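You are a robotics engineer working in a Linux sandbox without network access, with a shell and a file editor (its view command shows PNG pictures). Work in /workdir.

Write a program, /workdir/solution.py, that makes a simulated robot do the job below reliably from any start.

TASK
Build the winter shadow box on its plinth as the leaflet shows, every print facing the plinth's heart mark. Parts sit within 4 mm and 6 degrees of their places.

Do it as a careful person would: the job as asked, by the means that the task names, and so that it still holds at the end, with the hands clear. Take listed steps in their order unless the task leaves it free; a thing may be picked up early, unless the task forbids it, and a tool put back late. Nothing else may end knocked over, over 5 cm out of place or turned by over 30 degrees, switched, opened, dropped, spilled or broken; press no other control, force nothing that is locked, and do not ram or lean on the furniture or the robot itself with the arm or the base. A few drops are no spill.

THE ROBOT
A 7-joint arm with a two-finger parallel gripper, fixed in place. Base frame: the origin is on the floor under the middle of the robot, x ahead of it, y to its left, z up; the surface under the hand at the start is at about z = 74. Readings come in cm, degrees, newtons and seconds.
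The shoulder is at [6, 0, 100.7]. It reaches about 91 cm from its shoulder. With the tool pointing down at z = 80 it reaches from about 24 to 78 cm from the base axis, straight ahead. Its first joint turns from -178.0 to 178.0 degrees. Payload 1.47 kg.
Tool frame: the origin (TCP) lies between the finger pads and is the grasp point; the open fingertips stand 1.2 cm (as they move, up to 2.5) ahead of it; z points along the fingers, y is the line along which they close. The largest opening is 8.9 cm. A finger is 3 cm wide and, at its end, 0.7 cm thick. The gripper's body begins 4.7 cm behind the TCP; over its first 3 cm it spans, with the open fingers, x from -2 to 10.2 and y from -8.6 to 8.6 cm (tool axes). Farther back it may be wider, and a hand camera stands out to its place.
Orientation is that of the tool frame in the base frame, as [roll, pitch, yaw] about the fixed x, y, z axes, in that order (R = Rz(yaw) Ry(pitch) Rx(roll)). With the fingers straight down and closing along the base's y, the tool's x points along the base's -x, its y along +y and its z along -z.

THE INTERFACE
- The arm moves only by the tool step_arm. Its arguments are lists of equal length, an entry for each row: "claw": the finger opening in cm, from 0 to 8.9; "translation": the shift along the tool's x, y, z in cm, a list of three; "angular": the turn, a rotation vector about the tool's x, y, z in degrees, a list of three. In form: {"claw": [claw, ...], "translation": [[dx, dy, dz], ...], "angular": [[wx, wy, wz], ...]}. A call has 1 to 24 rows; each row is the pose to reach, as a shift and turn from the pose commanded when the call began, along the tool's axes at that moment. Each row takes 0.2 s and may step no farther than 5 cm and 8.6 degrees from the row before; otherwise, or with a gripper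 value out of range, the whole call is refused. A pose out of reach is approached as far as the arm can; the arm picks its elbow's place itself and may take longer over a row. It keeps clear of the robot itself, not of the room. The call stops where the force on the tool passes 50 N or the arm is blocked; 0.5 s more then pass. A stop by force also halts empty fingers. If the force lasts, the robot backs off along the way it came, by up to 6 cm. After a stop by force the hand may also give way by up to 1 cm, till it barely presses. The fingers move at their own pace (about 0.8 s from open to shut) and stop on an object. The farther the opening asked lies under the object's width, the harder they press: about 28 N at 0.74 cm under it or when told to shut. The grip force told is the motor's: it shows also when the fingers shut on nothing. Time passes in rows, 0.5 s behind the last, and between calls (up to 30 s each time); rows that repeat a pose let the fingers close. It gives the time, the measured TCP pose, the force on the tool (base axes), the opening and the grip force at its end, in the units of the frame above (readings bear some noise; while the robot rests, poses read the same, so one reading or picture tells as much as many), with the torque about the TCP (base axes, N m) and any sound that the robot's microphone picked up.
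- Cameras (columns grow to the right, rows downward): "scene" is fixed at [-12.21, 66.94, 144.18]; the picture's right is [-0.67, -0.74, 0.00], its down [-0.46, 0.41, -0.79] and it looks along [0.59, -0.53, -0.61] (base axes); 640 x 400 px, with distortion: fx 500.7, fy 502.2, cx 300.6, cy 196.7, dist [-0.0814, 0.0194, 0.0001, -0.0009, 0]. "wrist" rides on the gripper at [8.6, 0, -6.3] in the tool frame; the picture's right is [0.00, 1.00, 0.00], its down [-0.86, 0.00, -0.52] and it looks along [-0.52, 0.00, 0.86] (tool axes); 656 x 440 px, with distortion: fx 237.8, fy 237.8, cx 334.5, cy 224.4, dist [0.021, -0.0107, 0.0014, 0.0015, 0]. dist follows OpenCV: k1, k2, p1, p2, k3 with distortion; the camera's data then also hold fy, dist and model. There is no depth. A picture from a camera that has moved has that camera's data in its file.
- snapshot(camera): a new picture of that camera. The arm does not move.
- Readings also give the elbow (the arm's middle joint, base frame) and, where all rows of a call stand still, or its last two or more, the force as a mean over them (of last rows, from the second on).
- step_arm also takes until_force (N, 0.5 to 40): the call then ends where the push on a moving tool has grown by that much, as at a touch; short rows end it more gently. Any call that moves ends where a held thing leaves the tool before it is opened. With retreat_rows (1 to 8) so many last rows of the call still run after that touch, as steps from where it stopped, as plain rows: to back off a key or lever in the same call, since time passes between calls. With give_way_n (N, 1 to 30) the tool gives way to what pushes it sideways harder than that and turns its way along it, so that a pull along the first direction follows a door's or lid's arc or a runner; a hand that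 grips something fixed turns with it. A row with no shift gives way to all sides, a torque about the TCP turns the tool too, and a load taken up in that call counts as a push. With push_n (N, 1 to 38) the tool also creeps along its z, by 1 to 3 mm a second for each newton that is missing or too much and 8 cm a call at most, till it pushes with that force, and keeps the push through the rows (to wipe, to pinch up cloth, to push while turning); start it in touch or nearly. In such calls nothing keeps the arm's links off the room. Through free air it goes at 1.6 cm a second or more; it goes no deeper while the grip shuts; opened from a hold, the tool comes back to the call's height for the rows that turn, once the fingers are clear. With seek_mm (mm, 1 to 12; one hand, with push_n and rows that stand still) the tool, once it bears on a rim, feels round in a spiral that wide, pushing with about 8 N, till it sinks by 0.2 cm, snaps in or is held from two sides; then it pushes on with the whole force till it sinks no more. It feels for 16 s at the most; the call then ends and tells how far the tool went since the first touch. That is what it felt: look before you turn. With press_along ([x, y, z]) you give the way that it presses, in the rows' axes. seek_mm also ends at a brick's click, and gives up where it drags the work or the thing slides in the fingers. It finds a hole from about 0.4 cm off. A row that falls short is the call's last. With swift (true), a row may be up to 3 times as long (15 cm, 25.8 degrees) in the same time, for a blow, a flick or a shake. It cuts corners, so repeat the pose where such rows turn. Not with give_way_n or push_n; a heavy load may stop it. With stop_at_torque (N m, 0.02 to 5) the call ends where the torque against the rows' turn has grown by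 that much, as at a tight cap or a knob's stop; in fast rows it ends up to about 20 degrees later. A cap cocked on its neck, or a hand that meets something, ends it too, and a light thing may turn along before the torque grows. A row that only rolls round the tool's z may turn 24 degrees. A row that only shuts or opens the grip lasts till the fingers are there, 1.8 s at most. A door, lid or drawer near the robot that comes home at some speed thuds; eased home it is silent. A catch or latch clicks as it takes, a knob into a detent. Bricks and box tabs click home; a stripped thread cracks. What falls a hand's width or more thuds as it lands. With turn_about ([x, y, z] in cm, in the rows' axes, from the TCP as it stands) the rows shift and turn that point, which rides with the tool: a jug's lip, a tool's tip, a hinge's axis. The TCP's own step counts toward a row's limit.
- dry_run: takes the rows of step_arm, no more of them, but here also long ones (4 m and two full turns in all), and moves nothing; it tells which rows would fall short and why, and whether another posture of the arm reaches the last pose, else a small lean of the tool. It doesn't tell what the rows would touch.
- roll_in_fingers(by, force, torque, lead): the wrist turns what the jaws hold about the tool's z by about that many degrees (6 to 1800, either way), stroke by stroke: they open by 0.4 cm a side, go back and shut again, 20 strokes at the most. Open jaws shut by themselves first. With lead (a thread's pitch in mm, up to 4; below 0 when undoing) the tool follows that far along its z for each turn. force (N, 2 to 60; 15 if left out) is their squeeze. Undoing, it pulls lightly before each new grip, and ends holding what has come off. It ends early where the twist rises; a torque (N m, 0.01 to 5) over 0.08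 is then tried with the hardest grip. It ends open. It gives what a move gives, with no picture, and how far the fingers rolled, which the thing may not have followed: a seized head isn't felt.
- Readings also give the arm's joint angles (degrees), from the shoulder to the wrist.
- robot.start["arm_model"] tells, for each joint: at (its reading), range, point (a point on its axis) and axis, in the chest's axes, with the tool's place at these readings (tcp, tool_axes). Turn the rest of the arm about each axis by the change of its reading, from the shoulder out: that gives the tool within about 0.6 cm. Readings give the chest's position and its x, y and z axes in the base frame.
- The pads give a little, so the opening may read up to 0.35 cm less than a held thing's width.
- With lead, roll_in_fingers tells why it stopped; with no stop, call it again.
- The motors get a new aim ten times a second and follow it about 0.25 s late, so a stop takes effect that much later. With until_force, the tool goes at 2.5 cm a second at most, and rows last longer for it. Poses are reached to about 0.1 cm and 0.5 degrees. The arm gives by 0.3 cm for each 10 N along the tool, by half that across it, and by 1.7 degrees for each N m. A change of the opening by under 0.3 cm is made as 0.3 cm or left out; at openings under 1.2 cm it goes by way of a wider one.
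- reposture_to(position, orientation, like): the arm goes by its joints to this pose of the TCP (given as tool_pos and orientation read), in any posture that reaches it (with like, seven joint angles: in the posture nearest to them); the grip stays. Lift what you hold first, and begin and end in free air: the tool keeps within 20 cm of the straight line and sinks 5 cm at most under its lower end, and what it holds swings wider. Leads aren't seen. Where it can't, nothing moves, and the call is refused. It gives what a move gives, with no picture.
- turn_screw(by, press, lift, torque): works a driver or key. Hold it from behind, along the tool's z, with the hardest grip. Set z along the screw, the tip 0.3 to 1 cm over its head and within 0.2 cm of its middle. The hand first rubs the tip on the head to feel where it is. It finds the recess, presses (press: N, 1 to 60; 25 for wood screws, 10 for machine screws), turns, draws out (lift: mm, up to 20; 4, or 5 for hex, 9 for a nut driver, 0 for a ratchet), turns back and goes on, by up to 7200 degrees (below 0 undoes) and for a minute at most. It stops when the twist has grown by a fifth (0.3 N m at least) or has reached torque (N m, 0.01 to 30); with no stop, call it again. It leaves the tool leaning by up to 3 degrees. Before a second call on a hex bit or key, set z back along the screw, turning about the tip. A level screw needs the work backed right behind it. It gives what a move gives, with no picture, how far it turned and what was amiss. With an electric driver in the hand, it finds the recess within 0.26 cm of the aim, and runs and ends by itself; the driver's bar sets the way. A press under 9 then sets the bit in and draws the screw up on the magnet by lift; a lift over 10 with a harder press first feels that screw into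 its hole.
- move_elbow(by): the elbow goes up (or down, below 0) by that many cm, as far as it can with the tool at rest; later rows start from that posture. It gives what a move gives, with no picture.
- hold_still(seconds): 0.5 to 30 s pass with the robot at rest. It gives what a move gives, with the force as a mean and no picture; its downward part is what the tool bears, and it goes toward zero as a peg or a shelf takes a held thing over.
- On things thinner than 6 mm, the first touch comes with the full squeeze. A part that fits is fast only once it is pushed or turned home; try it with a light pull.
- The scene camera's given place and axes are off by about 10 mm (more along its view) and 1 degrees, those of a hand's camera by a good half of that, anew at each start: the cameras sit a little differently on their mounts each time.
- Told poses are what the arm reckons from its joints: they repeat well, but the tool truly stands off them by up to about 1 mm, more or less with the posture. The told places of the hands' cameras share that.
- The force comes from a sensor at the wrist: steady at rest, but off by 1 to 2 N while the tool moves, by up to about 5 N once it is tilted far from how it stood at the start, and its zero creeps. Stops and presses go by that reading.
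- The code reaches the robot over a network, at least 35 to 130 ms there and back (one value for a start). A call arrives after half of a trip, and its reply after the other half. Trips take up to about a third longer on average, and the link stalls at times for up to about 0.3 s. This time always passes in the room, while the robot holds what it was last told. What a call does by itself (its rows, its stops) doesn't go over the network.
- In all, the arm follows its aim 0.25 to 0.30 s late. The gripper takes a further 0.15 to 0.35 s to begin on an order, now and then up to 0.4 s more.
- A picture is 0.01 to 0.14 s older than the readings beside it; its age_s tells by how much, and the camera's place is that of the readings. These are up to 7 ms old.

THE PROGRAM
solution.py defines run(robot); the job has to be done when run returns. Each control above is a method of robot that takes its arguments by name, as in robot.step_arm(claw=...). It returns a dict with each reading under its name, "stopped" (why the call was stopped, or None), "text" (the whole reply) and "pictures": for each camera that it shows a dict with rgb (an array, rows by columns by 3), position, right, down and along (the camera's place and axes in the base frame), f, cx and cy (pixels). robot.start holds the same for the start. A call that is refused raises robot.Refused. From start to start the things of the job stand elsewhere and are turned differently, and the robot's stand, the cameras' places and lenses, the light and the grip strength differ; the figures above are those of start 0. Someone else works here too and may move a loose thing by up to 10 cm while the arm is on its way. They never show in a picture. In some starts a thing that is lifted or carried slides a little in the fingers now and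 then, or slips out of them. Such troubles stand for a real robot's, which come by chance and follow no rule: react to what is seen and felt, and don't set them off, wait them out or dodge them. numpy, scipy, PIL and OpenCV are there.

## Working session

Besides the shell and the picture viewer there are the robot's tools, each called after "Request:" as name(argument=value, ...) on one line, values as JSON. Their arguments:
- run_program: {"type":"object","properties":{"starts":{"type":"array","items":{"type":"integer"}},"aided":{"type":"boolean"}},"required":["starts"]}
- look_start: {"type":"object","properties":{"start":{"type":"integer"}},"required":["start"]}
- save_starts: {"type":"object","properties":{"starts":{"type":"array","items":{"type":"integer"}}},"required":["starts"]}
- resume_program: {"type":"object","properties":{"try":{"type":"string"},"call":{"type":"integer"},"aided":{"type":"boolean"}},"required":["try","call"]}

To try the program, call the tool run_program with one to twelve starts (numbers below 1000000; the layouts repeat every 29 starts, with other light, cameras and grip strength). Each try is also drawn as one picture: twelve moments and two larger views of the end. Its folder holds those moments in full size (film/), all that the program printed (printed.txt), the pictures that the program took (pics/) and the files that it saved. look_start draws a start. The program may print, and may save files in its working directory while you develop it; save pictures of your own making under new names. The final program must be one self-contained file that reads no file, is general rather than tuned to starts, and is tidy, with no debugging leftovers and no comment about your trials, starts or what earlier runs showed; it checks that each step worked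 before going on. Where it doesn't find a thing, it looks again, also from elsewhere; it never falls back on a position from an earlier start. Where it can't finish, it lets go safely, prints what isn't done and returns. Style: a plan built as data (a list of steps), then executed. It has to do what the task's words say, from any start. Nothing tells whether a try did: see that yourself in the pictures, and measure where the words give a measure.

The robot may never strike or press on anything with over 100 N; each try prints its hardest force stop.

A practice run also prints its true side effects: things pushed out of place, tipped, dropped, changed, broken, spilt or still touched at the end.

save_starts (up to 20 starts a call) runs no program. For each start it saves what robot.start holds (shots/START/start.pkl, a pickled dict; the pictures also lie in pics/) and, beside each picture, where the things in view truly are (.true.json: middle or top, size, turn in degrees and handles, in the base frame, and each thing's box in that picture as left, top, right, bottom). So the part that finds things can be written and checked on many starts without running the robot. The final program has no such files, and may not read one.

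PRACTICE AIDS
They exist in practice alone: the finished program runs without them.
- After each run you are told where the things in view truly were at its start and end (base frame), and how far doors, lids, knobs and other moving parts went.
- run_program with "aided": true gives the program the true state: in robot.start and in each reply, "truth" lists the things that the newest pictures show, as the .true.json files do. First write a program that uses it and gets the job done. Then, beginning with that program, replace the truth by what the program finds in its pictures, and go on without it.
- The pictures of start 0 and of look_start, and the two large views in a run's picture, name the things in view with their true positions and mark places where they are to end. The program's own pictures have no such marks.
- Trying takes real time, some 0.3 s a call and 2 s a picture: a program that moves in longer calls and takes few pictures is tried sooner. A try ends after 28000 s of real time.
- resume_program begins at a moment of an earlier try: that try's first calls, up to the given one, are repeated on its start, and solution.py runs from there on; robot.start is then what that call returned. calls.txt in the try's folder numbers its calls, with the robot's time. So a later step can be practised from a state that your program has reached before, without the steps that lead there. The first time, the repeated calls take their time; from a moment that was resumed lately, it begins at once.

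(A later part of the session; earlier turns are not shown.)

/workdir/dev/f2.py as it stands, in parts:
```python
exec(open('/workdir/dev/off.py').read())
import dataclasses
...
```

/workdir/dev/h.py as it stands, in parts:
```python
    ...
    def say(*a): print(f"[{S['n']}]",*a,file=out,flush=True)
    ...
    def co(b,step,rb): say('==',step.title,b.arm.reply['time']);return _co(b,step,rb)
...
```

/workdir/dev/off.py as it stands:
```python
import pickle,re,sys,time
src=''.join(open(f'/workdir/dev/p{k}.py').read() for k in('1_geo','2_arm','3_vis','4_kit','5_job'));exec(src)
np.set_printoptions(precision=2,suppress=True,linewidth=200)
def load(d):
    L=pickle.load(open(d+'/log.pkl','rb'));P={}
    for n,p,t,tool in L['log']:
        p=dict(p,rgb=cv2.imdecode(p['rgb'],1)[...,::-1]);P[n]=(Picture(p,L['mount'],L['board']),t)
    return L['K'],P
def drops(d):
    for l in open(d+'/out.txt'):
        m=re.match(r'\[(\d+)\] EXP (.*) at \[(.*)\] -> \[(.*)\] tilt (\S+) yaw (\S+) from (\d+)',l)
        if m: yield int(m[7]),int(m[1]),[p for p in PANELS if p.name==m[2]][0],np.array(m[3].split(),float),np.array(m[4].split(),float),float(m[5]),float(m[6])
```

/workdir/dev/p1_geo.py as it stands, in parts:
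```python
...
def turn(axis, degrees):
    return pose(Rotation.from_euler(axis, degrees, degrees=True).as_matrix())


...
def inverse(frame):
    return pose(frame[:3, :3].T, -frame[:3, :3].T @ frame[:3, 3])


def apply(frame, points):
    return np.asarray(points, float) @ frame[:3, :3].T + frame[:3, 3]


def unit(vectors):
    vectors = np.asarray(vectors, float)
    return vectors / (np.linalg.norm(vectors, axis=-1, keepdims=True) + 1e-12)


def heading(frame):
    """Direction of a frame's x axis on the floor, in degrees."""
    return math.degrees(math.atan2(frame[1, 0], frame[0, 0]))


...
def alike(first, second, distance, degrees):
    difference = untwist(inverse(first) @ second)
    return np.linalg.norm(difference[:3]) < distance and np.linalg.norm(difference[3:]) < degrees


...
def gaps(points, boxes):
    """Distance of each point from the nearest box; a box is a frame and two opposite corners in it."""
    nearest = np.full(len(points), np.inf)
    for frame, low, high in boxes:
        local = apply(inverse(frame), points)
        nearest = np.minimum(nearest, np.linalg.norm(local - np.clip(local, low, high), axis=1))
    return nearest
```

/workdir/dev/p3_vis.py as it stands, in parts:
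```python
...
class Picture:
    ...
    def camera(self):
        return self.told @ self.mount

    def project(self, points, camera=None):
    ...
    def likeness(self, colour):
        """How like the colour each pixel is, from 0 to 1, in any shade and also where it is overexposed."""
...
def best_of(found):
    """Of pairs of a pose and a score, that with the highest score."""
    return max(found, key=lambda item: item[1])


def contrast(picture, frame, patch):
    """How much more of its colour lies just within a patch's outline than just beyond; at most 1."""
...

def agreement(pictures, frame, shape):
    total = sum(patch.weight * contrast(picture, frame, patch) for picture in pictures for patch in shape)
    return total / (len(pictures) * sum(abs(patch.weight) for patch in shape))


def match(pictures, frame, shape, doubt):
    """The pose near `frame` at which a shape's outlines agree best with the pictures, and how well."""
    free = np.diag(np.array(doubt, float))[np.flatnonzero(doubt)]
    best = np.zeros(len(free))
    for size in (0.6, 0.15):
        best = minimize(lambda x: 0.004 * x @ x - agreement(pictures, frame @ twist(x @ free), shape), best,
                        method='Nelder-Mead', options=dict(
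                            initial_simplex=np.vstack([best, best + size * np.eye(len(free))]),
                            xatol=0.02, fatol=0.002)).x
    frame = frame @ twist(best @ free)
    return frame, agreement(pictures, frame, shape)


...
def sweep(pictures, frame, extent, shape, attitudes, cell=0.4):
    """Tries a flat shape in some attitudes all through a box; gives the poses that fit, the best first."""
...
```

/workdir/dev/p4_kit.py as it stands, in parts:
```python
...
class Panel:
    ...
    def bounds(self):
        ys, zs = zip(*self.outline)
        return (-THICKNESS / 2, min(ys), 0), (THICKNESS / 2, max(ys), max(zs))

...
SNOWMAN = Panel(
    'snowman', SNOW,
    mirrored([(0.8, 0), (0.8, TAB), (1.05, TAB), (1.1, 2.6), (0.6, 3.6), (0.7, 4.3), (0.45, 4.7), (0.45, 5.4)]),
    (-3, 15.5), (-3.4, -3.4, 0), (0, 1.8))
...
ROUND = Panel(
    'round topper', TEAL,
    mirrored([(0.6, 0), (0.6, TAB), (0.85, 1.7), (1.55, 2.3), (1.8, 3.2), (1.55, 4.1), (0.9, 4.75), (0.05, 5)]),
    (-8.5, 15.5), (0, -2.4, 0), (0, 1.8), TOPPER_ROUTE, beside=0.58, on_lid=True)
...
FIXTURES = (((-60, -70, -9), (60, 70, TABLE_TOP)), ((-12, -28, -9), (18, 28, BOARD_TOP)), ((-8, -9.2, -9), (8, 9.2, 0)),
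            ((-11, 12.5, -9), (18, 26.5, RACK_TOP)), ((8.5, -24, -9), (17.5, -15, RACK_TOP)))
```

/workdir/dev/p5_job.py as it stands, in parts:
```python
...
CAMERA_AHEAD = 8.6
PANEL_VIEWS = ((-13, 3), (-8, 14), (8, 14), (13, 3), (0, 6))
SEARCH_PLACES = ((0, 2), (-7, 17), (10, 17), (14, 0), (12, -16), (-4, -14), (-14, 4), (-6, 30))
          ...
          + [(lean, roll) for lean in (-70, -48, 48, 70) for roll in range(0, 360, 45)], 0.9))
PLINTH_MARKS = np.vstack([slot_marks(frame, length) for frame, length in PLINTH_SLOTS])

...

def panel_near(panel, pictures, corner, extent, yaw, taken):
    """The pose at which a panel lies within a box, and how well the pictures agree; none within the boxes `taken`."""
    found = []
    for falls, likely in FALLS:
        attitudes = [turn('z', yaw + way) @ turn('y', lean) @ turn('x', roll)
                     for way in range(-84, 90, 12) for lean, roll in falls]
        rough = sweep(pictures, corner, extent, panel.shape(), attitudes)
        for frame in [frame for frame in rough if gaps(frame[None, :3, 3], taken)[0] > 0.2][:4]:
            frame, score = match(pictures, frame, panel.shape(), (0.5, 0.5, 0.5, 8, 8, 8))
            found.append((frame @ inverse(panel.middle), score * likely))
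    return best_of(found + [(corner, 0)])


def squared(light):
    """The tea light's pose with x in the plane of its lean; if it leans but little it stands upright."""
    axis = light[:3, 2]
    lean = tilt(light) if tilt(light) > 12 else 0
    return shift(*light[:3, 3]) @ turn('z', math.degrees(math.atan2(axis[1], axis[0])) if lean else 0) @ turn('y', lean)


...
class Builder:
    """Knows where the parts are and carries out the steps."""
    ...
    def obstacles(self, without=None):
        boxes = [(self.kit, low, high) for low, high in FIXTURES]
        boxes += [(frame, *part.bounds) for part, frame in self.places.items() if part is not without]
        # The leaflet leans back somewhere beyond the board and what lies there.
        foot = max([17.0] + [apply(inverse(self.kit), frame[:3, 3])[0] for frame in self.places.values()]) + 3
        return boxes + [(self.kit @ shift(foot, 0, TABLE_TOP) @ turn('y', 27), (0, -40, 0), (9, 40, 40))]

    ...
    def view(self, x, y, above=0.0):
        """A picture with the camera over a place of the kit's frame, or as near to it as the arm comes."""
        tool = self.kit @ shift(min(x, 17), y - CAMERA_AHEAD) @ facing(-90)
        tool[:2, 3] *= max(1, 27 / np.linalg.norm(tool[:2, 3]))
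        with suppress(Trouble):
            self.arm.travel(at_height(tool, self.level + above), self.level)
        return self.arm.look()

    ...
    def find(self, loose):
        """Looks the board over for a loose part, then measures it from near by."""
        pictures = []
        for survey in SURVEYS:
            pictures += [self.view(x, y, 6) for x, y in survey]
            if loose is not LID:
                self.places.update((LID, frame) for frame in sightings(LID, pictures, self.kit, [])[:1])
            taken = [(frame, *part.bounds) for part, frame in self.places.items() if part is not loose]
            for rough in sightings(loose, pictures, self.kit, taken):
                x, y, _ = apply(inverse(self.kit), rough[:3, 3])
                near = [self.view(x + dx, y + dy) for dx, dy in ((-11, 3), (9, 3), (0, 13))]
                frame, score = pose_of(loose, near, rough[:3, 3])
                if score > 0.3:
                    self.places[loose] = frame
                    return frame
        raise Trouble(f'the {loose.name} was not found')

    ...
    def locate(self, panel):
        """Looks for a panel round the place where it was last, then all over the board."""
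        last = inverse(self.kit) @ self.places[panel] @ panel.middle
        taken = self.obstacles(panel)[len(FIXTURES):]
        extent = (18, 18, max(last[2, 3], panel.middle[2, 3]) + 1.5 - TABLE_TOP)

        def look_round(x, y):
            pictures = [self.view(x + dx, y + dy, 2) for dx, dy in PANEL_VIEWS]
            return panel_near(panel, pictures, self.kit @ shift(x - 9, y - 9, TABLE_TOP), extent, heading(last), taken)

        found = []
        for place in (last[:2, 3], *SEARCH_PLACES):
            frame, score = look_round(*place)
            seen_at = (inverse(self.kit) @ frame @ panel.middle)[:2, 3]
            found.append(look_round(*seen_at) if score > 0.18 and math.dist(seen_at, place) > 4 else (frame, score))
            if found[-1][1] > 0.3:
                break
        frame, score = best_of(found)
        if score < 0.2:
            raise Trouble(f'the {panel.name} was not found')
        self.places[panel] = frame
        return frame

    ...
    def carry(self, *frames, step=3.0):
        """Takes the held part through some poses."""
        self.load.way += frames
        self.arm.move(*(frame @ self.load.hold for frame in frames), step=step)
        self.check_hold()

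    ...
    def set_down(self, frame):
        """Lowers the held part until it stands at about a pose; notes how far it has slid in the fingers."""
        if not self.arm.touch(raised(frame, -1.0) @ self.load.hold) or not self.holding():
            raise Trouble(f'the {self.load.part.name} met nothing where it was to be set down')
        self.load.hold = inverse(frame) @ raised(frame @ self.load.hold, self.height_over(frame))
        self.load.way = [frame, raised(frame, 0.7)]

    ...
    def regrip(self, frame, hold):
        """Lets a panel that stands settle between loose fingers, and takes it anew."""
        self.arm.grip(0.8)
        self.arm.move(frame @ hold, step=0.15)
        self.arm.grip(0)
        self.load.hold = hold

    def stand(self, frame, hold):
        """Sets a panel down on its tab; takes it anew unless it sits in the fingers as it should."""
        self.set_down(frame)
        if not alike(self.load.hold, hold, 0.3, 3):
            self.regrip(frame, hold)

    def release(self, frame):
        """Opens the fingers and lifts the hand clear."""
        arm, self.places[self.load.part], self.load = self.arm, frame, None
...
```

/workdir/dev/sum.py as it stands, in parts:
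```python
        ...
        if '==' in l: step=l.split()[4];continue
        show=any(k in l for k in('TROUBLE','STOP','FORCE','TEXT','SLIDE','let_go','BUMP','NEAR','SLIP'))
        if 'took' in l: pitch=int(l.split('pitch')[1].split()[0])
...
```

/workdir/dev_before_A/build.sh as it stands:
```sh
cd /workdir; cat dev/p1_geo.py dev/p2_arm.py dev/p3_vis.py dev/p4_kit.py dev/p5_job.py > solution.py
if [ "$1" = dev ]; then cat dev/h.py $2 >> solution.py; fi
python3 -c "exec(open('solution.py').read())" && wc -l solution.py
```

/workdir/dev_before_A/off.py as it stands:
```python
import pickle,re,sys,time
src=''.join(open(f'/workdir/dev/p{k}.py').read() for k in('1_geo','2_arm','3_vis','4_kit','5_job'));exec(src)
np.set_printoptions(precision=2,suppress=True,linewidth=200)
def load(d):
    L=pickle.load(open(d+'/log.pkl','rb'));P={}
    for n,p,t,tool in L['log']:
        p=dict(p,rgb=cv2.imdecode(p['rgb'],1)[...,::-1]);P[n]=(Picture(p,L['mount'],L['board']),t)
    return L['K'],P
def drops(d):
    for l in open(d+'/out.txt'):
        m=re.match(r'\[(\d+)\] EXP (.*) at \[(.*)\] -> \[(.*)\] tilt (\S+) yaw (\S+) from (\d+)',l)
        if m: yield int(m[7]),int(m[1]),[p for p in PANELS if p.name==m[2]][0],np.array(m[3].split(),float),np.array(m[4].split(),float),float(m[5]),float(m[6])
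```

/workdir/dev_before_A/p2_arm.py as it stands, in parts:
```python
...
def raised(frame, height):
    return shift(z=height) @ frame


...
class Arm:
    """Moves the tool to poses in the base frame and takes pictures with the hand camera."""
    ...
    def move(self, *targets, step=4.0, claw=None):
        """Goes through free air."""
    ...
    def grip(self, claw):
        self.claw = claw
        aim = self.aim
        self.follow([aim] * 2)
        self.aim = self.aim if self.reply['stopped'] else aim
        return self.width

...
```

Request:
run_program(starts=[146,147,153,156], aided=true)

```text
start 146: the program ran to its end; ended at 1548 s after 804 calls; force stops 0; side effects: none; picture: runs/027_start146/film.png
truly, at the start (base frame, cm): night sky panel middle [51.7, 46.5, 80.5], turned -90.0 degrees; snowy hills panel middle [43.2, 46.5, 78.9], turned -90.0 degrees; village panel middle [38.7, 46.5, 78.7], turned -90.0 degrees; fir tree middle [33.2, 50.5, 78.2], turned -90.0 degrees; snowman middle [33.2, 42.5, 78.0], turned -90.0 degrees; side wall middle [46.7, 7.5, 80.5], turned -90.0 degrees; side wall middle [51.7, 7.5, 80.5], turned -90.0 degrees; window frame middle [47.5, 46.5, 80.5], turned -90.0 degrees; heart topper middle [27.7, 50.5, 77.8], turned -90.0 degrees; round topper middle [27.7, 42.5, 77.8], turned -90.0 degrees; battery tea light middle [46.6, 24.3, 77.3], turned 171.0 degrees; shadow box lid middle [33.2, 7.5, 76.4], turned -90.0 degrees; slotted plinth middle [36.2, 27.0, 76.0], turned -90.0 degrees
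truly, at the end (base frame, cm): side wall middle [36.1, 33.8, 80.9], turned -180.0 degrees; side wall middle [36.2, 20.3, 80.9], turned -180.0 degrees; window frame middle [30.6, 27.0, 80.9], turned -90.0 degrees; heart topper middle [27.7, 50.5, 77.8], turned -90.0 degrees; round topper middle [36.0, 44.0, 78.2], turned -96.0 degrees; shadow box lid middle [36.2, 27.1, 86.5], turned -90.0 degrees; shadow box kit board middle [39.2, 27.0, 75.3], turned -90.0 degrees; slotted plinth middle [36.2, 27.0, 76.0], turned -90.0 degrees; shadow box leaflet middle [69.4, 28.4, 87.3], turned -85.0 degrees; yellow t-shirt middle [61.3, 68.3, 77.7], its own corners (two of the hem, then the upper outer ends) [[62.8, 63.5, 74.5], [56.8, 65.2, 74.6], [52.6, 68.1, 74.5], [62.6, 71.8, 74.6]], the middle of its top edge [56.8, 66.5, 79.1], 18% lying open; t-shirt basket middle [60.2, 68.0, 77.2], turned 0.0 degrees
set the snowman in its slot: the snowman slipped out
set the village in its slot: the village slipped out
set the snowy hills in its slot: the snowy hills does not go in
set the night sky in its slot: the night sky slipped out
set the left wall in its slot: the left wall slipped out
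set the round topper in its slot: the round topper met nothing where it was to be set down
set the round topper in its slot: the round topper met nothing where it was to be set down
set the round topper in its slot: the round topper met nothing where it was to be set down
set the round topper in its slot: the round topper met nothing where it was to be set down
set the round topper in its slot: the round topper met nothing where it was to be set down
set the round topper in its slot: the round topper met nothing where it was to be set down
Not done: set the round topper in its slot; set the heart topper in its slot; take the hand away

start 147: the program ran to its end; ended at 899 s after 647 calls; force stops 0; side effects: none; picture: runs/027_start147/film.png
truly, at the start (base frame, cm): night sky panel middle [56.7, 31.5, 80.5], turned -90.0 degrees; snowy hills panel middle [48.2, 31.5, 78.9], turned -90.0 degrees; village panel middle [43.7, 31.5, 78.7], turned -90.0 degrees; fir tree middle [38.2, 35.5, 78.2], turned -90.0 degrees; snowman middle [38.2, 27.5, 78.0], turned -90.0 degrees; side wall middle [51.7, -7.5, 80.5], turned -90.0 degrees; side wall middle [56.7, -7.5, 80.5], turned -90.0 degrees; window frame middle [52.5, 31.5, 80.5], turned -90.0 degrees; heart topper middle [32.7, 35.5, 77.8], turned -90.0 degrees; round topper middle [32.7, 27.5, 77.8], turned -90.0 degrees; battery tea light middle [57.2, 11.1, 77.3], turned 126.0 degrees; shadow box lid middle [40.0, -7.4, 76.4], turned 30.0 degrees; slotted plinth middle [41.2, 12.0, 76.0], turned -90.0 degrees; shadow box kit board middle [44.2, 12.0, 75.3], turned -90.0 degrees
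truly, at the end (base frame, cm): night sky panel middle [56.7, 31.5, 80.5], turned -90.0 degrees; snowy hills panel middle [48.2, 31.5, 78.9], turned -90.0 degrees; village panel middle [43.7, 31.5, 78.7], turned -90.0 degrees; fir tree middle [38.2, 35.5, 78.2], turned -90.0 degrees; snowman middle [37.5, 22.0, 76.8], turned -90.0 degrees; side wall middle [51.7, -7.5, 80.5], turned -90.0 degrees; side wall middle [56.7, -7.5, 80.5], turned -90.0 degrees; window frame middle [52.5, 31.5, 80.5], turned -90.0 degrees; heart topper middle [32.7, 35.5, 77.8], turned -90.0 degrees; round topper middle [32.7, 27.5, 77.8], turned -90.0 degrees; battery tea light middle [58.1, 11.6, 77.3], turned 123.0 degrees; shadow box lid middle [40.0, -7.4, 76.4], turned 30.0 degrees; shadow box kit board middle [44.2, 12.0, 75.3], turned -90.0 degrees; slotted plinth middle [41.2, 12.0, 76.0], turned -90.0 degrees; yellow t-shirt middle [66.4, 53.3, 77.7], its own corners (two of the hem, then the upper outer ends) [[67.8, 48.4, 74.5], [61.8, 50.2, 74.6], [57.7, 53.1, 74.5], [67.7, 56.8, 74.6]], the middle of its top edge [61.8, 51.5, 79.1], 18% lying open; t-shirt basket middle [65.2, 53.0, 77.2], turned 0.0 degrees
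set the snowman in its slot: the snowman slipped out
set the snowman in its slot: the fingers missed the snowman
set the snowman in its slot: the hand has no room for the snowman
set the snowman in its slot: the hand has no room for the snowman
set the snowman in its slot: the hand has no room for the snowman
set the snowman in its slot: the hand has no room for the snowman
Not done: set the snowman in its slot; set the fir tree in its slot; set the village in its slot; set the snowy hills in its slot; set the tea light in its well; set the night sky in its slot; set the left wall in its slot; set the right wall in its slot; set the window frame in its slot; put the lid on; set the round topper in its slot; set the heart topper in its slot; take the hand away

start 153: the program ran to its end; ended at 676 s after 366 calls; force stops 0; side effects: none; picture: runs/027_start153/film.png
truly, at the start (base frame, cm): night sky panel middle [61.7, 46.5, 80.5], turned -90.0 degrees; snowy hills panel middle [53.2, 46.5, 78.9], turned -90.0 degrees; village panel middle [48.7, 46.5, 78.7], turned -90.0 degrees; fir tree middle [43.2, 50.5, 78.2], turned -90.0 degrees; snowman middle [43.2, 42.5, 78.0], turned -90.0 degrees; side wall middle [56.7, 7.5, 80.5], turned -90.0 degrees; side wall middle [61.7, 7.5, 80.5], turned -90.0 degrees; window frame middle [57.5, 46.5, 80.5], turned -90.0 degrees; heart topper middle [37.7, 50.5, 77.8], turned -90.0 degrees; round topper middle [37.7, 42.5, 77.8], turned -90.0 degrees; battery tea light middle [63.2, 24.1, 77.3], turned 178.0 degrees; shadow box lid middle [42.1, 4.0, 76.4], turned 93.0 degrees; folded teal t-shirt middle [68.2, -13.4, 77.0], turned -89.0 degrees; folded teal t-shirt middle [68.8, -12.8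, 75.0], turned -91.0 degrees
truly, at the end (base frame, cm): night sky panel middle [57.8, 43.7, 81.8], turned -90.0 degrees; snowy hills panel middle [46.9, 27.1, 79.3], turned -90.0 degrees; village panel middle [44.8, 27.0, 79.1], turned -90.0 degrees; fir tree middle [42.9, 30.4, 78.6], turned -90.0 degrees; snowman middle [42.8, 23.6, 78.4], turned -90.0 degrees; side wall middle [56.7, 7.5, 80.5], turned -90.0 degrees; side wall middle [61.7, 7.5, 80.5], turned -90.0 degrees; window frame middle [57.5, 46.5, 80.5], turned -90.0 degrees; heart topper middle [37.7, 50.5, 77.8], turned -90.0 degrees; round topper middle [37.7, 42.5, 77.8], turned -90.0 degrees; battery tea light middle [49.5, 27.1, 77.9], turned 24.0 degrees; shadow box lid middle [42.1, 4.0, 76.4], turned 93.0 degrees; shadow box kit board middle [49.2, 27.0, 75.3], turned -90.0 degrees; shadow box leaflet middle [79.0, 32.4, 87.3], turned -89.0 degrees; slotted plinth middle [46.2, 27.1, 76.0], turned -90.0 degrees; yellow t-shirt middle [71.3, 68.3, 77.7], its own corners (two of the hem, then the upper outer ends) [[72.8, 63.5, 74.5], [66.8, 65.2, 74.6], [62.6, 68.1, 74.5], [72.6, 71.8, 74.6]], the middle of its top edge [66.8, 66.5, 79.1], 18% lying open
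set the snowman in its slot: the snowman slipped out
set the fir tree in its slot: the fir tree slipped out
set the village in its slot: the village slipped out
set the night sky in its slot: the night sky slipped out
set the night sky in its slot: the fingers missed the night sky
set the night sky in its slot: the fingers missed the night sky
set the night sky in its slot: the fingers missed the night sky
set the night sky in its slot: the fingers missed the night sky
set the night sky in its slot: the fingers missed the night sky
Not done: set the night sky in its slot; set the left wall in its slot; set the right wall in its slot; set the window frame in its slot; put the lid on; set the round topper in its slot; set the heart topper in its slot; take the hand away

start 156: the program ran to its end; ended at 1242 s after 659 calls; force stops 0; side effects: none; picture: runs/027_start156/film.png
truly, at the start (base frame, cm): night sky panel middle [61.7, 51.5, 80.5], turned -90.0 degrees; snowy hills panel middle [53.2, 51.5, 78.9], turned -90.0 degrees; village panel middle [48.7, 51.5, 78.7], turned -90.0 degrees; fir tree middle [43.2, 55.5, 78.2], turned -90.0 degrees; snowman middle [43.2, 47.5, 78.0], turned -90.0 degrees; side wall middle [56.7, 12.5, 80.5], turned -90.0 degrees; side wall middle [61.7, 12.5, 80.5], turned -90.0 degrees; window frame middle [57.5, 51.5, 80.5], turned -90.0 degrees; heart topper middle [37.7, 55.5, 77.8], turned -90.0 degrees; round topper middle [37.7, 47.5, 77.8], turned -90.0 degrees; battery tea light middle [62.1, 35.0, 77.3], turned 45.0 degrees; shadow box lid middle [41.4, 6.8, 76.4], turned -85.0 degrees; slotted plinth middle [46.2, 32.0, 76.0], turned -90.0 degrees; shadow box kit board middle [49.2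, 32.0, 75.3], turned -90.0 degrees; shadow box leaflet middle [82.5, 30.2, 87.3], turned -83.0 degrees
truly, at the end (base frame, cm): snowman middle [42.7, 28.5, 78.4], turned -90.0 degrees; side wall middle [46.2, 38.8, 80.9], turned 180.0 degrees; side wall middle [46.2, 25.3, 80.9], turned 180.0 degrees; window frame middle [40.6, 32.0, 80.9], turned -90.0 degrees; heart topper middle [46.3, 34.4, 89.1], turned -90.0 degrees; round topper middle [46.3, 29.6, 89.1], turned -90.0 degrees; shadow box lid middle [46.3, 32.0, 86.6], turned -90.0 degrees; slotted plinth middle [46.2, 32.0, 76.0], turned -90.0 degrees; shadow box kit board middle [49.2, 32.0, 75.3], turned -90.0 degrees
set the snowman in its slot: the snowman slipped out
set the fir tree in its slot: the fir tree slipped out
set the night sky in its slot: the night sky slipped out
set the left wall in its slot: the left wall slipped out
set the heart topper in its slot: the heart topper slipped out
The shadow box is built.
```

```bash
cd /workdir && f(){ grep -v "^\[[0-9]*\]   match" $1 | sed 's/  */ /g; s/stopped in row.*//' | cut -c1-150; }; f runs/027_start146/out.txt | sed -n '/snowy hills in/,/tea light in/p;/round topper in/,$p' | head -52; echo; f runs/027_start147/out.txt | sed -n 4,22p; echo; f runs/027_start153/out.txt | sed -n '/night sky in/,$p' | head -12
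```

```text
[161] == set the snowy hills in its slot 286.9
[169] took snowy hills 0.3 yaw -90 pitch 0 [48.3, 34.8, 5.9, 87.9, -4.1, 57.4, -34.9]
[172] SLIP snowy hills slide [3.05 6.97 0.72]
[175] BUMP [2.84 6.28 0.86] [ 0. -0.9 2.1] 0.3 
[179] set_down [ 1.3 -0. 0. ] 0 hold [-0. 2.6 9.12] yaw -90 pitch 0
[180] inhand [0.05 1.76 0.68] tilt 9
[183] REGRIP 0.3
[184] inhand [0.04 1.13 0.11] tilt 0
[191] TROUBLE lower_in the snowy hills does not go in
[192] let_go True [0.6 2.54 7.47] | snowy hills panel [0.6 1.05 3.63] tilt 0 yaw -90.0
[198] lower_in [0. 0.01 0.38] [-0.4 -0.5 0.2]
[214] NEAR snowy hills [1.3 1.24 3.67] [0. 0. 0.] 0.54 | snowy hills panel [1.3 1.25 3.63] tilt 0 yaw -90.0
[219] took snowy hills 0.3 yaw -90 pitch 0 [37.3, 2.4, 7.0, 131.2, -0.2, 46.5, -45.9]
[221] lift_to 2.5
[223] set_down [ 1.3 -0. 0. ] 0 hold [-0. 2.6 7.65] yaw -90 pitch 0
[224] inhand [-0.02 -0.03 0.09] tilt 0
[228] lower_in [ 0.07 0.01 -0.03] [-1.9 -1.6 4.2]
[233] == set the tea light in its well 417.5
[502] == set the round topper in its slot 935.2
[510] took round topper 0.3 yaw -90 pitch 0 [51.5, 14.3, 11.7, 125.9, -4.5, 40.2, -23.9]
[515] SLIP round topper slide [ 0.58 5.27 11.57]
[516] TEXT ['heard: thud']
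[520] TROUBLE set_down the round topper met nothing where it was to be set down
[521] let_go False [ 0.68 -2.38 14.18] | shadow box lid [-0. 0.06 9.53] tilt 0 yaw -90.0
[535] NEAR round topper [ 8.07 -11.4 13.4 ] [-46. 78. 19.] 0.01 | side wall [-0.02 -6.74 3.93] tilt 0 yaw -180.0
[545] NEAR round topper [ 3.71 -7. 13.36] [-104. -94. -47.] 0.01 | side wall [-0.02 -6.74 3.93] tilt 0 yaw -180.0
[555] NEAR round topper [ 0.82 16.23 0.59] [-7. -4. 4.] 0.28 | round topper [ 0.64 16.85 1.23] tilt 65 yaw -88.0
[565] NEAR round topper [ 0.55 16.43 0.57] [13. 4. -1.] 0.27 | round topper [ 0.64 16.85 1.23] tilt 65 yaw -88.0
[575] NEAR round topper [ 0.6 16.19 0.84] [-5. 7. -1.] 0.35 | round topper [ 0.64 16.85 1.23] tilt 65 yaw -88.0
[585] NEAR round topper [ 0.53 16.26 0.54] [-2. 4. 0.] 0.28 | round topper [ 0.64 16.85 1.23] tilt 65 yaw -88.0
[595] NEAR round topper [22.86 4.49 11.24] [ 9. -11. -69.] 0.05 | shadow box leaflet [33.2 1.27 10.33] tilt 0 yaw -85.0
[605] NEAR round topper [ 16.61 -25.24 8.97] [ 1. 3. -73.] 0.03 | folded teal t-shirt [ 21.9 -40.5 0.03] tilt 0 yaw -89.0
[615] NEAR round topper [ 3.97 -22.57 13.42] [ 98. -46. -34.] 0.02 | side wall [-0.02 -6.74 3.93] tilt 0 yaw -180.0
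[625] NEAR round topper [-5.22 12.44 11.4 ] [ 15. -6. -39.] 0.03 | side wall [-0.09 6.76 3.93] tilt 0 yaw -180.0
[635] NEAR round topper [-4.28 21.09 8.29] [-1. -8. 11.] 0.08 | heart topper [-8.45 23.48 0.83] tilt 0 yaw -90.0
[640] took round topper 0.3 yaw -90 pitch 5 [-80.8, -38.0, 126.2, 105.4, 37.5, 60.7, -61.1]
[644] lift_to 1.6
[645] TROUBLE set_down the round topper met nothing where it was to be set down
[646] let_go True [ 0.65 -2.34 15.15] | round topper [ 0.59 -1.75 13.03] tilt 68 yaw -90.0
[655] lower_in [0.03 0.06 0.02] [-0.6 0. 0.3]
[671] NEAR round topper [ 0.25 16.47 0.62] [ 9. 3. -2.] 0.32 | round topper [ 0.34 16.95 1.23] tilt 65 yaw -90.0
[676] took round topper 0.3 yaw -92 pitch 10 [40.4, 19.0, 12.3, 119.6, 6.6, 36.2, -41.4]
[680] lift_to 2.6
[682] TROUBLE set_down the round topper met nothing where it was to be set down
[683] let_go True [ 0.62 -2.42 15.2 ] | round topper [ 0.59 -1.85 12.93] tilt 56 yaw -90.0
[692] lower_in [ 0.02 0.04 -0. ] [-1. -0.5 0.3]
[708] NEAR round topper [ 0.11 16.39 0.63] [ 1. 3. -3.] 0.32 | round topper [ 0.24 16.95 1.23] tilt 65 yaw -91.0
[713] took round topper 0.3 yaw -93 pitch 3 [43.5, 22.7, 11.2, 111.6, -1.7, 47.4, -31.8]
[717] lift_to 1.6
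[718] TROUBLE set_down the round topper met nothing where it was to be set down
[719] let_go True [ 0.59 -2.37 15.16] | round topper [ 0.59 -1.75 12.93] tilt 65 yaw -90.0
[728] lower_in [-0.02 -0.01 0.02] [-0.9 -0.2 0.2]

[18] == set the snowman in its slot 23.1
[27] took snowman 0.3 yaw -90 pitch 0 [34.9, 5.2, 5.6, 138.0, -0.8, 36.8, -49.0]
[29] SLIP snowman out [-3.63 12.86 0.7 ]
[34] BUMP [-3.63 12.88 5.71] [0. 0.2 0.1] 0.0 None
[35] let_go False [-3.64 12.87 9.98] | snowman [-3.67 10.03 -0.2 ] tilt 67 yaw -90.0
[49] NEAR snowman [-3.61 9.93 -0.61] [-82. -39. -36.] 0.24 | snowman [-3.67 10.03 -0.2 ] tilt 67 yaw -90.0
[59] NEAR snowman [-3.82 9.99 -0.89] [ 55. 34. -46.] 0.19 | snowman [-3.67 10.03 -0.2 ] tilt 67 yaw -90.0
[69] NEAR snowman [-3.61 9.96 -0.59] [-82. -40. -37.] 0.24 | snowman [-3.67 10.03 -0.2 ] tilt 67 yaw -90.0
[79] NEAR snowman [-3.67 11.57 0.62] [-5. 0. -2.] 0.21 | snowman [-3.67 10.03 -0.2 ] tilt 67 yaw -90.0
[89] NEAR snowman [-3.61 9.97 -0.58] [-80. -40. -37.] 0.24 | snowman [-3.67 10.03 -0.2 ] tilt 67 yaw -90.0
[99] NEAR snowman [ 6.7 14.91 1.01] [29. -2. 52.] 0.25 | snowy hills panel [ 7.04 19.52 1.9 ] tilt 0 yaw -90.0
[109] NEAR snowman [16.22 0.26 2.85] [-17. -26. 30.] 0.25 | battery tea light [16.02 -0.89 0.3 ] tilt 0 yaw 126.0
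[119] NEAR snowman [ 6.19 -19.01 -0.6 ] [-103. 74. 65.] 0.17 | side wall [ 10.49 -19.49 3.5 ] tilt 0 yaw -90.0
[129] NEAR snowman [ -1.63 -21.56 0.43] [ 28. -81. 7.] 0.23 | shadow box lid [ -1.21 -19.37 -0.6 ] tilt 0 yaw 30.0
[139] NEAR snowman [ -3.98 -26.88 0.17] [115. 84. -57.] 0.2 | shadow box lid [ -1.21 -19.37 -0.6 ] tilt 0 yaw 30.0
[149] NEAR snowman [-21.96 -1.98 9.42] [ 2. 4. 44.] 0.19 | round topper [-8.46 15.54 0.8 ] tilt 0 yaw -90.0
[159] NEAR snowman [-18.97 -8.16 9.03] [ 62. -33. 51.] 0.17 | shadow box lid [ -1.21 -19.37 -0.6 ] tilt 0 yaw 30.0
[169] NEAR snowman [-7.98 25.85 -2.71] [-45. -35. 78.] 0.13 | heart topper [-8.45 23.54 0.8 ] tilt 0 yaw -90.0
[174] TROUBLE take the fingers missed the snowman

[253] == set the night sky in its slot 478.0
[261] took night sky 0.29 yaw -90 pitch 20 [27.8, 49.0, 11.7, 67.9, 9.7, 52.5, -60.5]
[263] SLIP night sky out [14.69 16.28 0.7 ]
[268] BUMP [14.72 16.25 5.69] [ 0. 1.2 -0.3] 0.0 None
[269] let_go False [14.72 15.39 14.11] | night sky panel [12.62 16.22 4.43] tilt 23 yaw -90.0
[283] NEAR night sky [12.57 16.3 4.31] [ 0. -22. -0.] 0.5 | night sky panel [12.62 16.22 4.43] tilt 23 yaw -90.0
[287] TROUBLE take the fingers missed the night sky
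[288] let_go False [10.63 16.41 8.48] | night sky panel [12.62 16.32 4.53] tilt 21 yaw -90.0
[302] NEAR night sky [12.03 16.42 4.6 ] [ 1. -17. -0.] 0.49 | night sky panel [12.12 16.42 4.63] tilt 18 yaw -90.0
[306] TROUBLE take the fingers missed the night sky
[307] let_go False [10.75 16.51 7.9 ] | night sky panel [12.02 16.42 4.73] tilt 15 yaw -90.0
[321] NEAR night sky [11.71 16.52 4.68] [ 0. -13. -0.] 0.44 | night sky panel [11.72 16.52 4.73] tilt 14 yaw -90.0
```

```bash
cd /workdir && cat > /tmp/w.py <<'E'
exec(open('/workdir/dev/off.py').read())
rows=[]
for d,a,b,c,panel in(('runs/027_start146',656,671,(.34,16.95,1.23),ROUND),('runs/027_start147',36,49,(-3.67,10.03,-.2),SNOWMAN)):
    K,P=load(d);pics=[P[n][0] for n in sorted(P) if a<n<=b];r1=[];r2=[]
    for p in pics:
        u,v=p.project(apply(K,c)).astype(int);u=np.clip(u,40,616);v=np.clip(v,40,400)
        r1.append(p.rgb[v-40:v+40,u-40:u+40]);r2.append(np.repeat(p.likeness(panel.colour)[v-40:v+40,u-40:u+40,None]*255,3,2))
    rows+=[np.hstack(r1),np.hstack(r2)]
cv2.imwrite('v/a.png',cv2.resize(np.vstack(rows)[...,::-1].astype(np.uint8),None,fx=3,fy=3,interpolation=cv2.INTER_CUBIC))
E
python3 /tmp/w.py
```

```text
(no output)
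```

View /workdir/v/a.png

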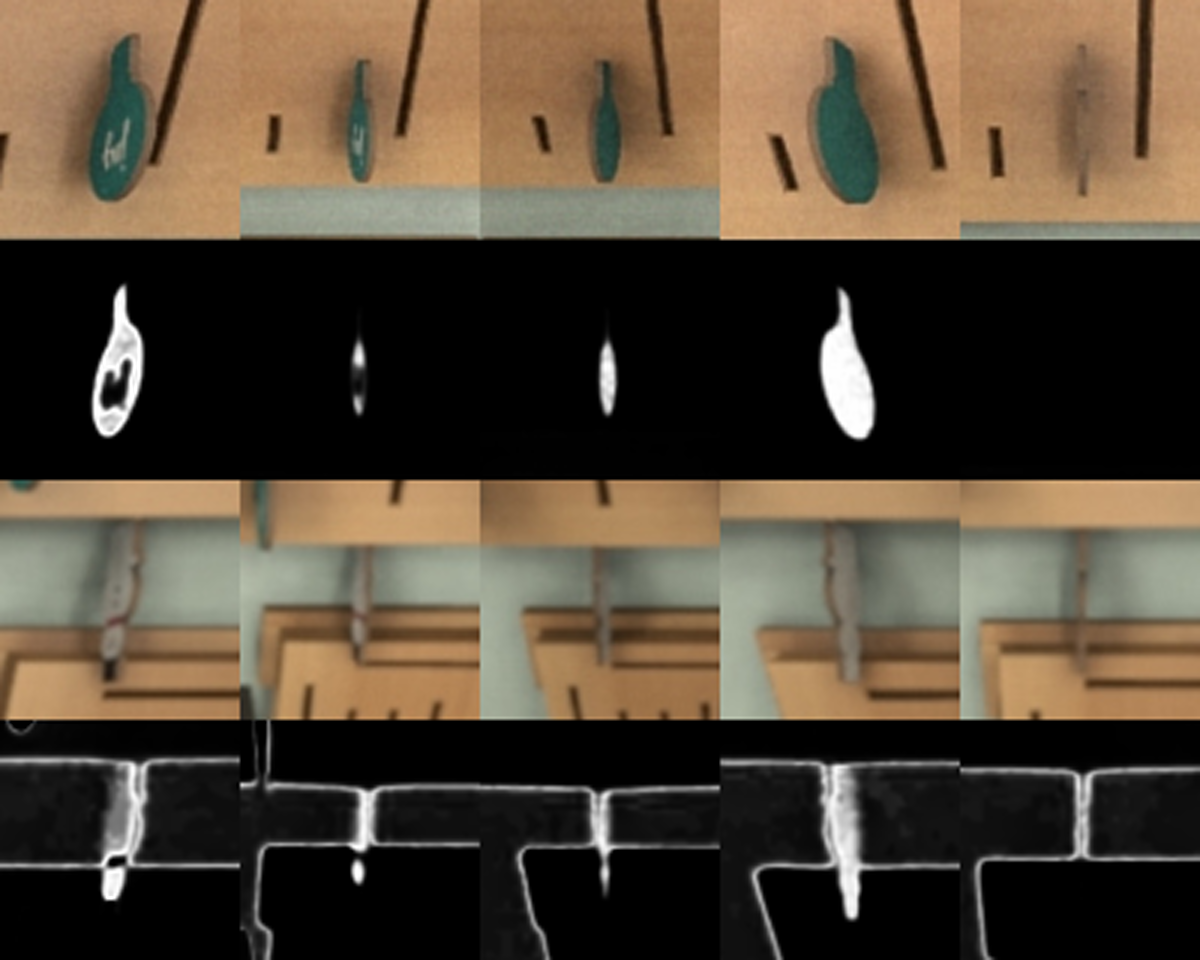

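```bash
cd /workdir && python3 - <<'E'
def sub(s,a,b):
    assert s.count(a)==1,(s.count(a),a);return s.replace(a,b)
p='dev/p3_vis.py';s=open(p).read()
a=s.index('def agreement(');b=s.index('def match(')
s=s[:a]+'''def agreement(pictures, frame, shape):
    """The mean contrast of a shape's patches; of a flat shape, a picture counts less if it is taken edge on."""
    shares = [min(0.45, 0.01 + abs(unit(picture.camera[:3, 3] - frame[:3, 3]) @ frame[:3, 0])) if shape[0].flat else 1
              for picture in pictures]
    totals = [sum(patch.weight * contrast(picture, frame, patch) for patch in shape) for picture in pictures]
    return np.average(totals, weights=shares) / sum(abs(patch.weight) for patch in shape)


'''+s[b:]
open(p,'w').write(s)
p='dev/p5_job.py';s=open(p).read()
a=s.index('def panel_near(');b=s.index('def squared(')
s=s[:a]+'''def panel_near(panel, pictures, corner, extent, yaw, boxes):
    """The pose at which a panel lies within some extent, among other things, and how sure that is."""
    shape = panel.shape()

    def credit(frame):
        """Less for a pose within something else, or sunk as only a slot allows, or in mid air."""
        points = apply(frame, shape[0].points)
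        within = gaps(frame[None, :3, 3], boxes[len(FIXTURES):])[0] < 0.2
        sunk, floats = gaps(points + (0, 0, 0.5), boxes).min() == 0, gaps(points, boxes).min() > 0.7
        return 0.3 if within or floats else 0.8 if sunk else 1.0

    found = [(corner, 0.0)]
    for falls, likely in FALLS:
        attitudes = [turn('z', yaw + way) @ turn('y', lean) @ turn('x', roll)
                     for way in range(-84, 90, 12) for lean, roll in falls]
        for rough in [rough for rough in sweep(pictures, corner, extent, shape, attitudes) if credit(rough) > 0.5][:3]:
            frame, score = match(pictures, rough, shape, (0.5, 0.5, 0.5, 8, 8, 8))
            found.append((frame @ inverse(panel.middle), score * likely * credit(frame)))
    return best_of(found)


'''+s[b:]
a=s.index('PANEL_VIEWS =');b=s.index('PLINTH_MARKS =')
s=s[:a]+'''PANEL_VIEWS = ((-17, 2), (-14, 13), (0, 15), (14, 13), (17, 2))
SEARCH_PLACES = ((0, 2), (-7, 17), (10, 17), (14, 0), (12, -16), (-4, -14), (-14, 4), (-6, 30))
# Ways in which a panel may come to rest, as its lean and its roll in its own plane, and how likely they are.
FALLS = (([(0, roll) for roll in (-15, 0, 15)], 1.0),
         ([(0, side * roll) for roll in range(30, 136, 15) for side in (-1, 1)], 0.95),
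         ([(lean, 0) for lean in (-90, -30, -15, 15, 30, 90)]
          + [(lean, roll) for lean in (-70, -48, 48, 70) for roll in range(0, 360, 45)], 0.9))
'''+s[b:]
s=sub(s,"        taken = self.obstacles(panel)[len(FIXTURES):]\n","        boxes = self.obstacles(panel)\n")
s=sub(s,"extent, heading(last), taken)","extent, heading(last), boxes)")
s=sub(s,"self.view(x + dx, y + dy, 2)","self.view(x + dx, y + dy)")
s=sub(s,'''        self.set_down(frame)
        if not alike(self.load.hold, hold, 0.3, 3):
            self.regrip(frame, hold)
''','''        self.set_down(frame)
        if not alike(self.load.hold, hold, 0.3, 3):
            self.regrip(frame, hold)
            self.carry(raised(frame, 0.4), step=0.3)
            self.set_down(frame)
''')
open(p,'w').write(s)
E
cat > dev/x_drop2.py <<'E'
def hook(say,S,robot):
    "finder test: drops each panel from a low height with some sideways speed, takes the views, then tries the recovery once"
    rng=np.random.default_rng(int(abs(robot.start['pictures']['wrist']['position'][0])*1e4)%99991)
    done=set();left={};_f=Arm.follow
    def follow(a,poses,**o):
        b=S['b'];l=b.load
        if l and S.get('skim') and isinstance(l.part,Panel) and l.part not in done and len(l.way)>2:
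            n=left.setdefault(l.part,int(rng.integers(3,{'left':170,'right':120,'window':125,'night':90,'round':15,'heart':40}.get(l.part.name.split()[0],60))))
            if n<len(poses):
                done.add(l.part);r=_f(a,poses[:n],**o) if n else None
                if r: return r
                small=l.part.bounds[1][1]<3
                if small: a.move(raised(a.aim,rng.uniform(0,3))@turn('y',rng.uniform(-40,40)))
                say('SLIP',l.part.name,apply(inverse(b.kit),(a.aim@inverse(l.hold))[:3,3]))
                for _ in range(3): a.grip(.9)
                a.move(raised(a.aim,5),step=1);a.grip(0);return 'the held thing left the tool'
            left[l.part]-=len(poses)
        return _f(a,poses,**o)
    Arm.follow=follow
    G=globals();G['SEARCH_PLACES']=();G['ATTEMPTS']=3;co=G['carry_out']
    G['carry_out']=lambda b,s,r:co(b,s,r) or say('FAILED',s.title) or True
    _l=Builder.locate
    def locate(b,p):
        n=S['n'];last=inverse(b.kit)@b.places[p]
        try: return _l(b,p)
        finally:
            c=[t for t in S['truth'] if p.name.split()[-1 if p.name[-1]!='r' else 0] in t['name']]
            if c:
                t=min(c,key=lambda t:np.linalg.norm(apply(inverse(b.kit),t['centre'])-last[:3,3]));say('EXP',p.name,'at',last[:3,3],'->',apply(inverse(b.kit),t['centre']),'tilt',t['tilt'],'yaw',t['yaw'],'from',n)
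    Builder.locate=locate
E
sed -i "s/'NEAR','SLIP'/'NEAR','SLIP','FAILED'/; s/c<14/c<int((sys.argv+[14])[2])/" dev/sum.py; bash dev/build.sh dev dev/x_drop2.py
```

```text
1359 solution.py
```

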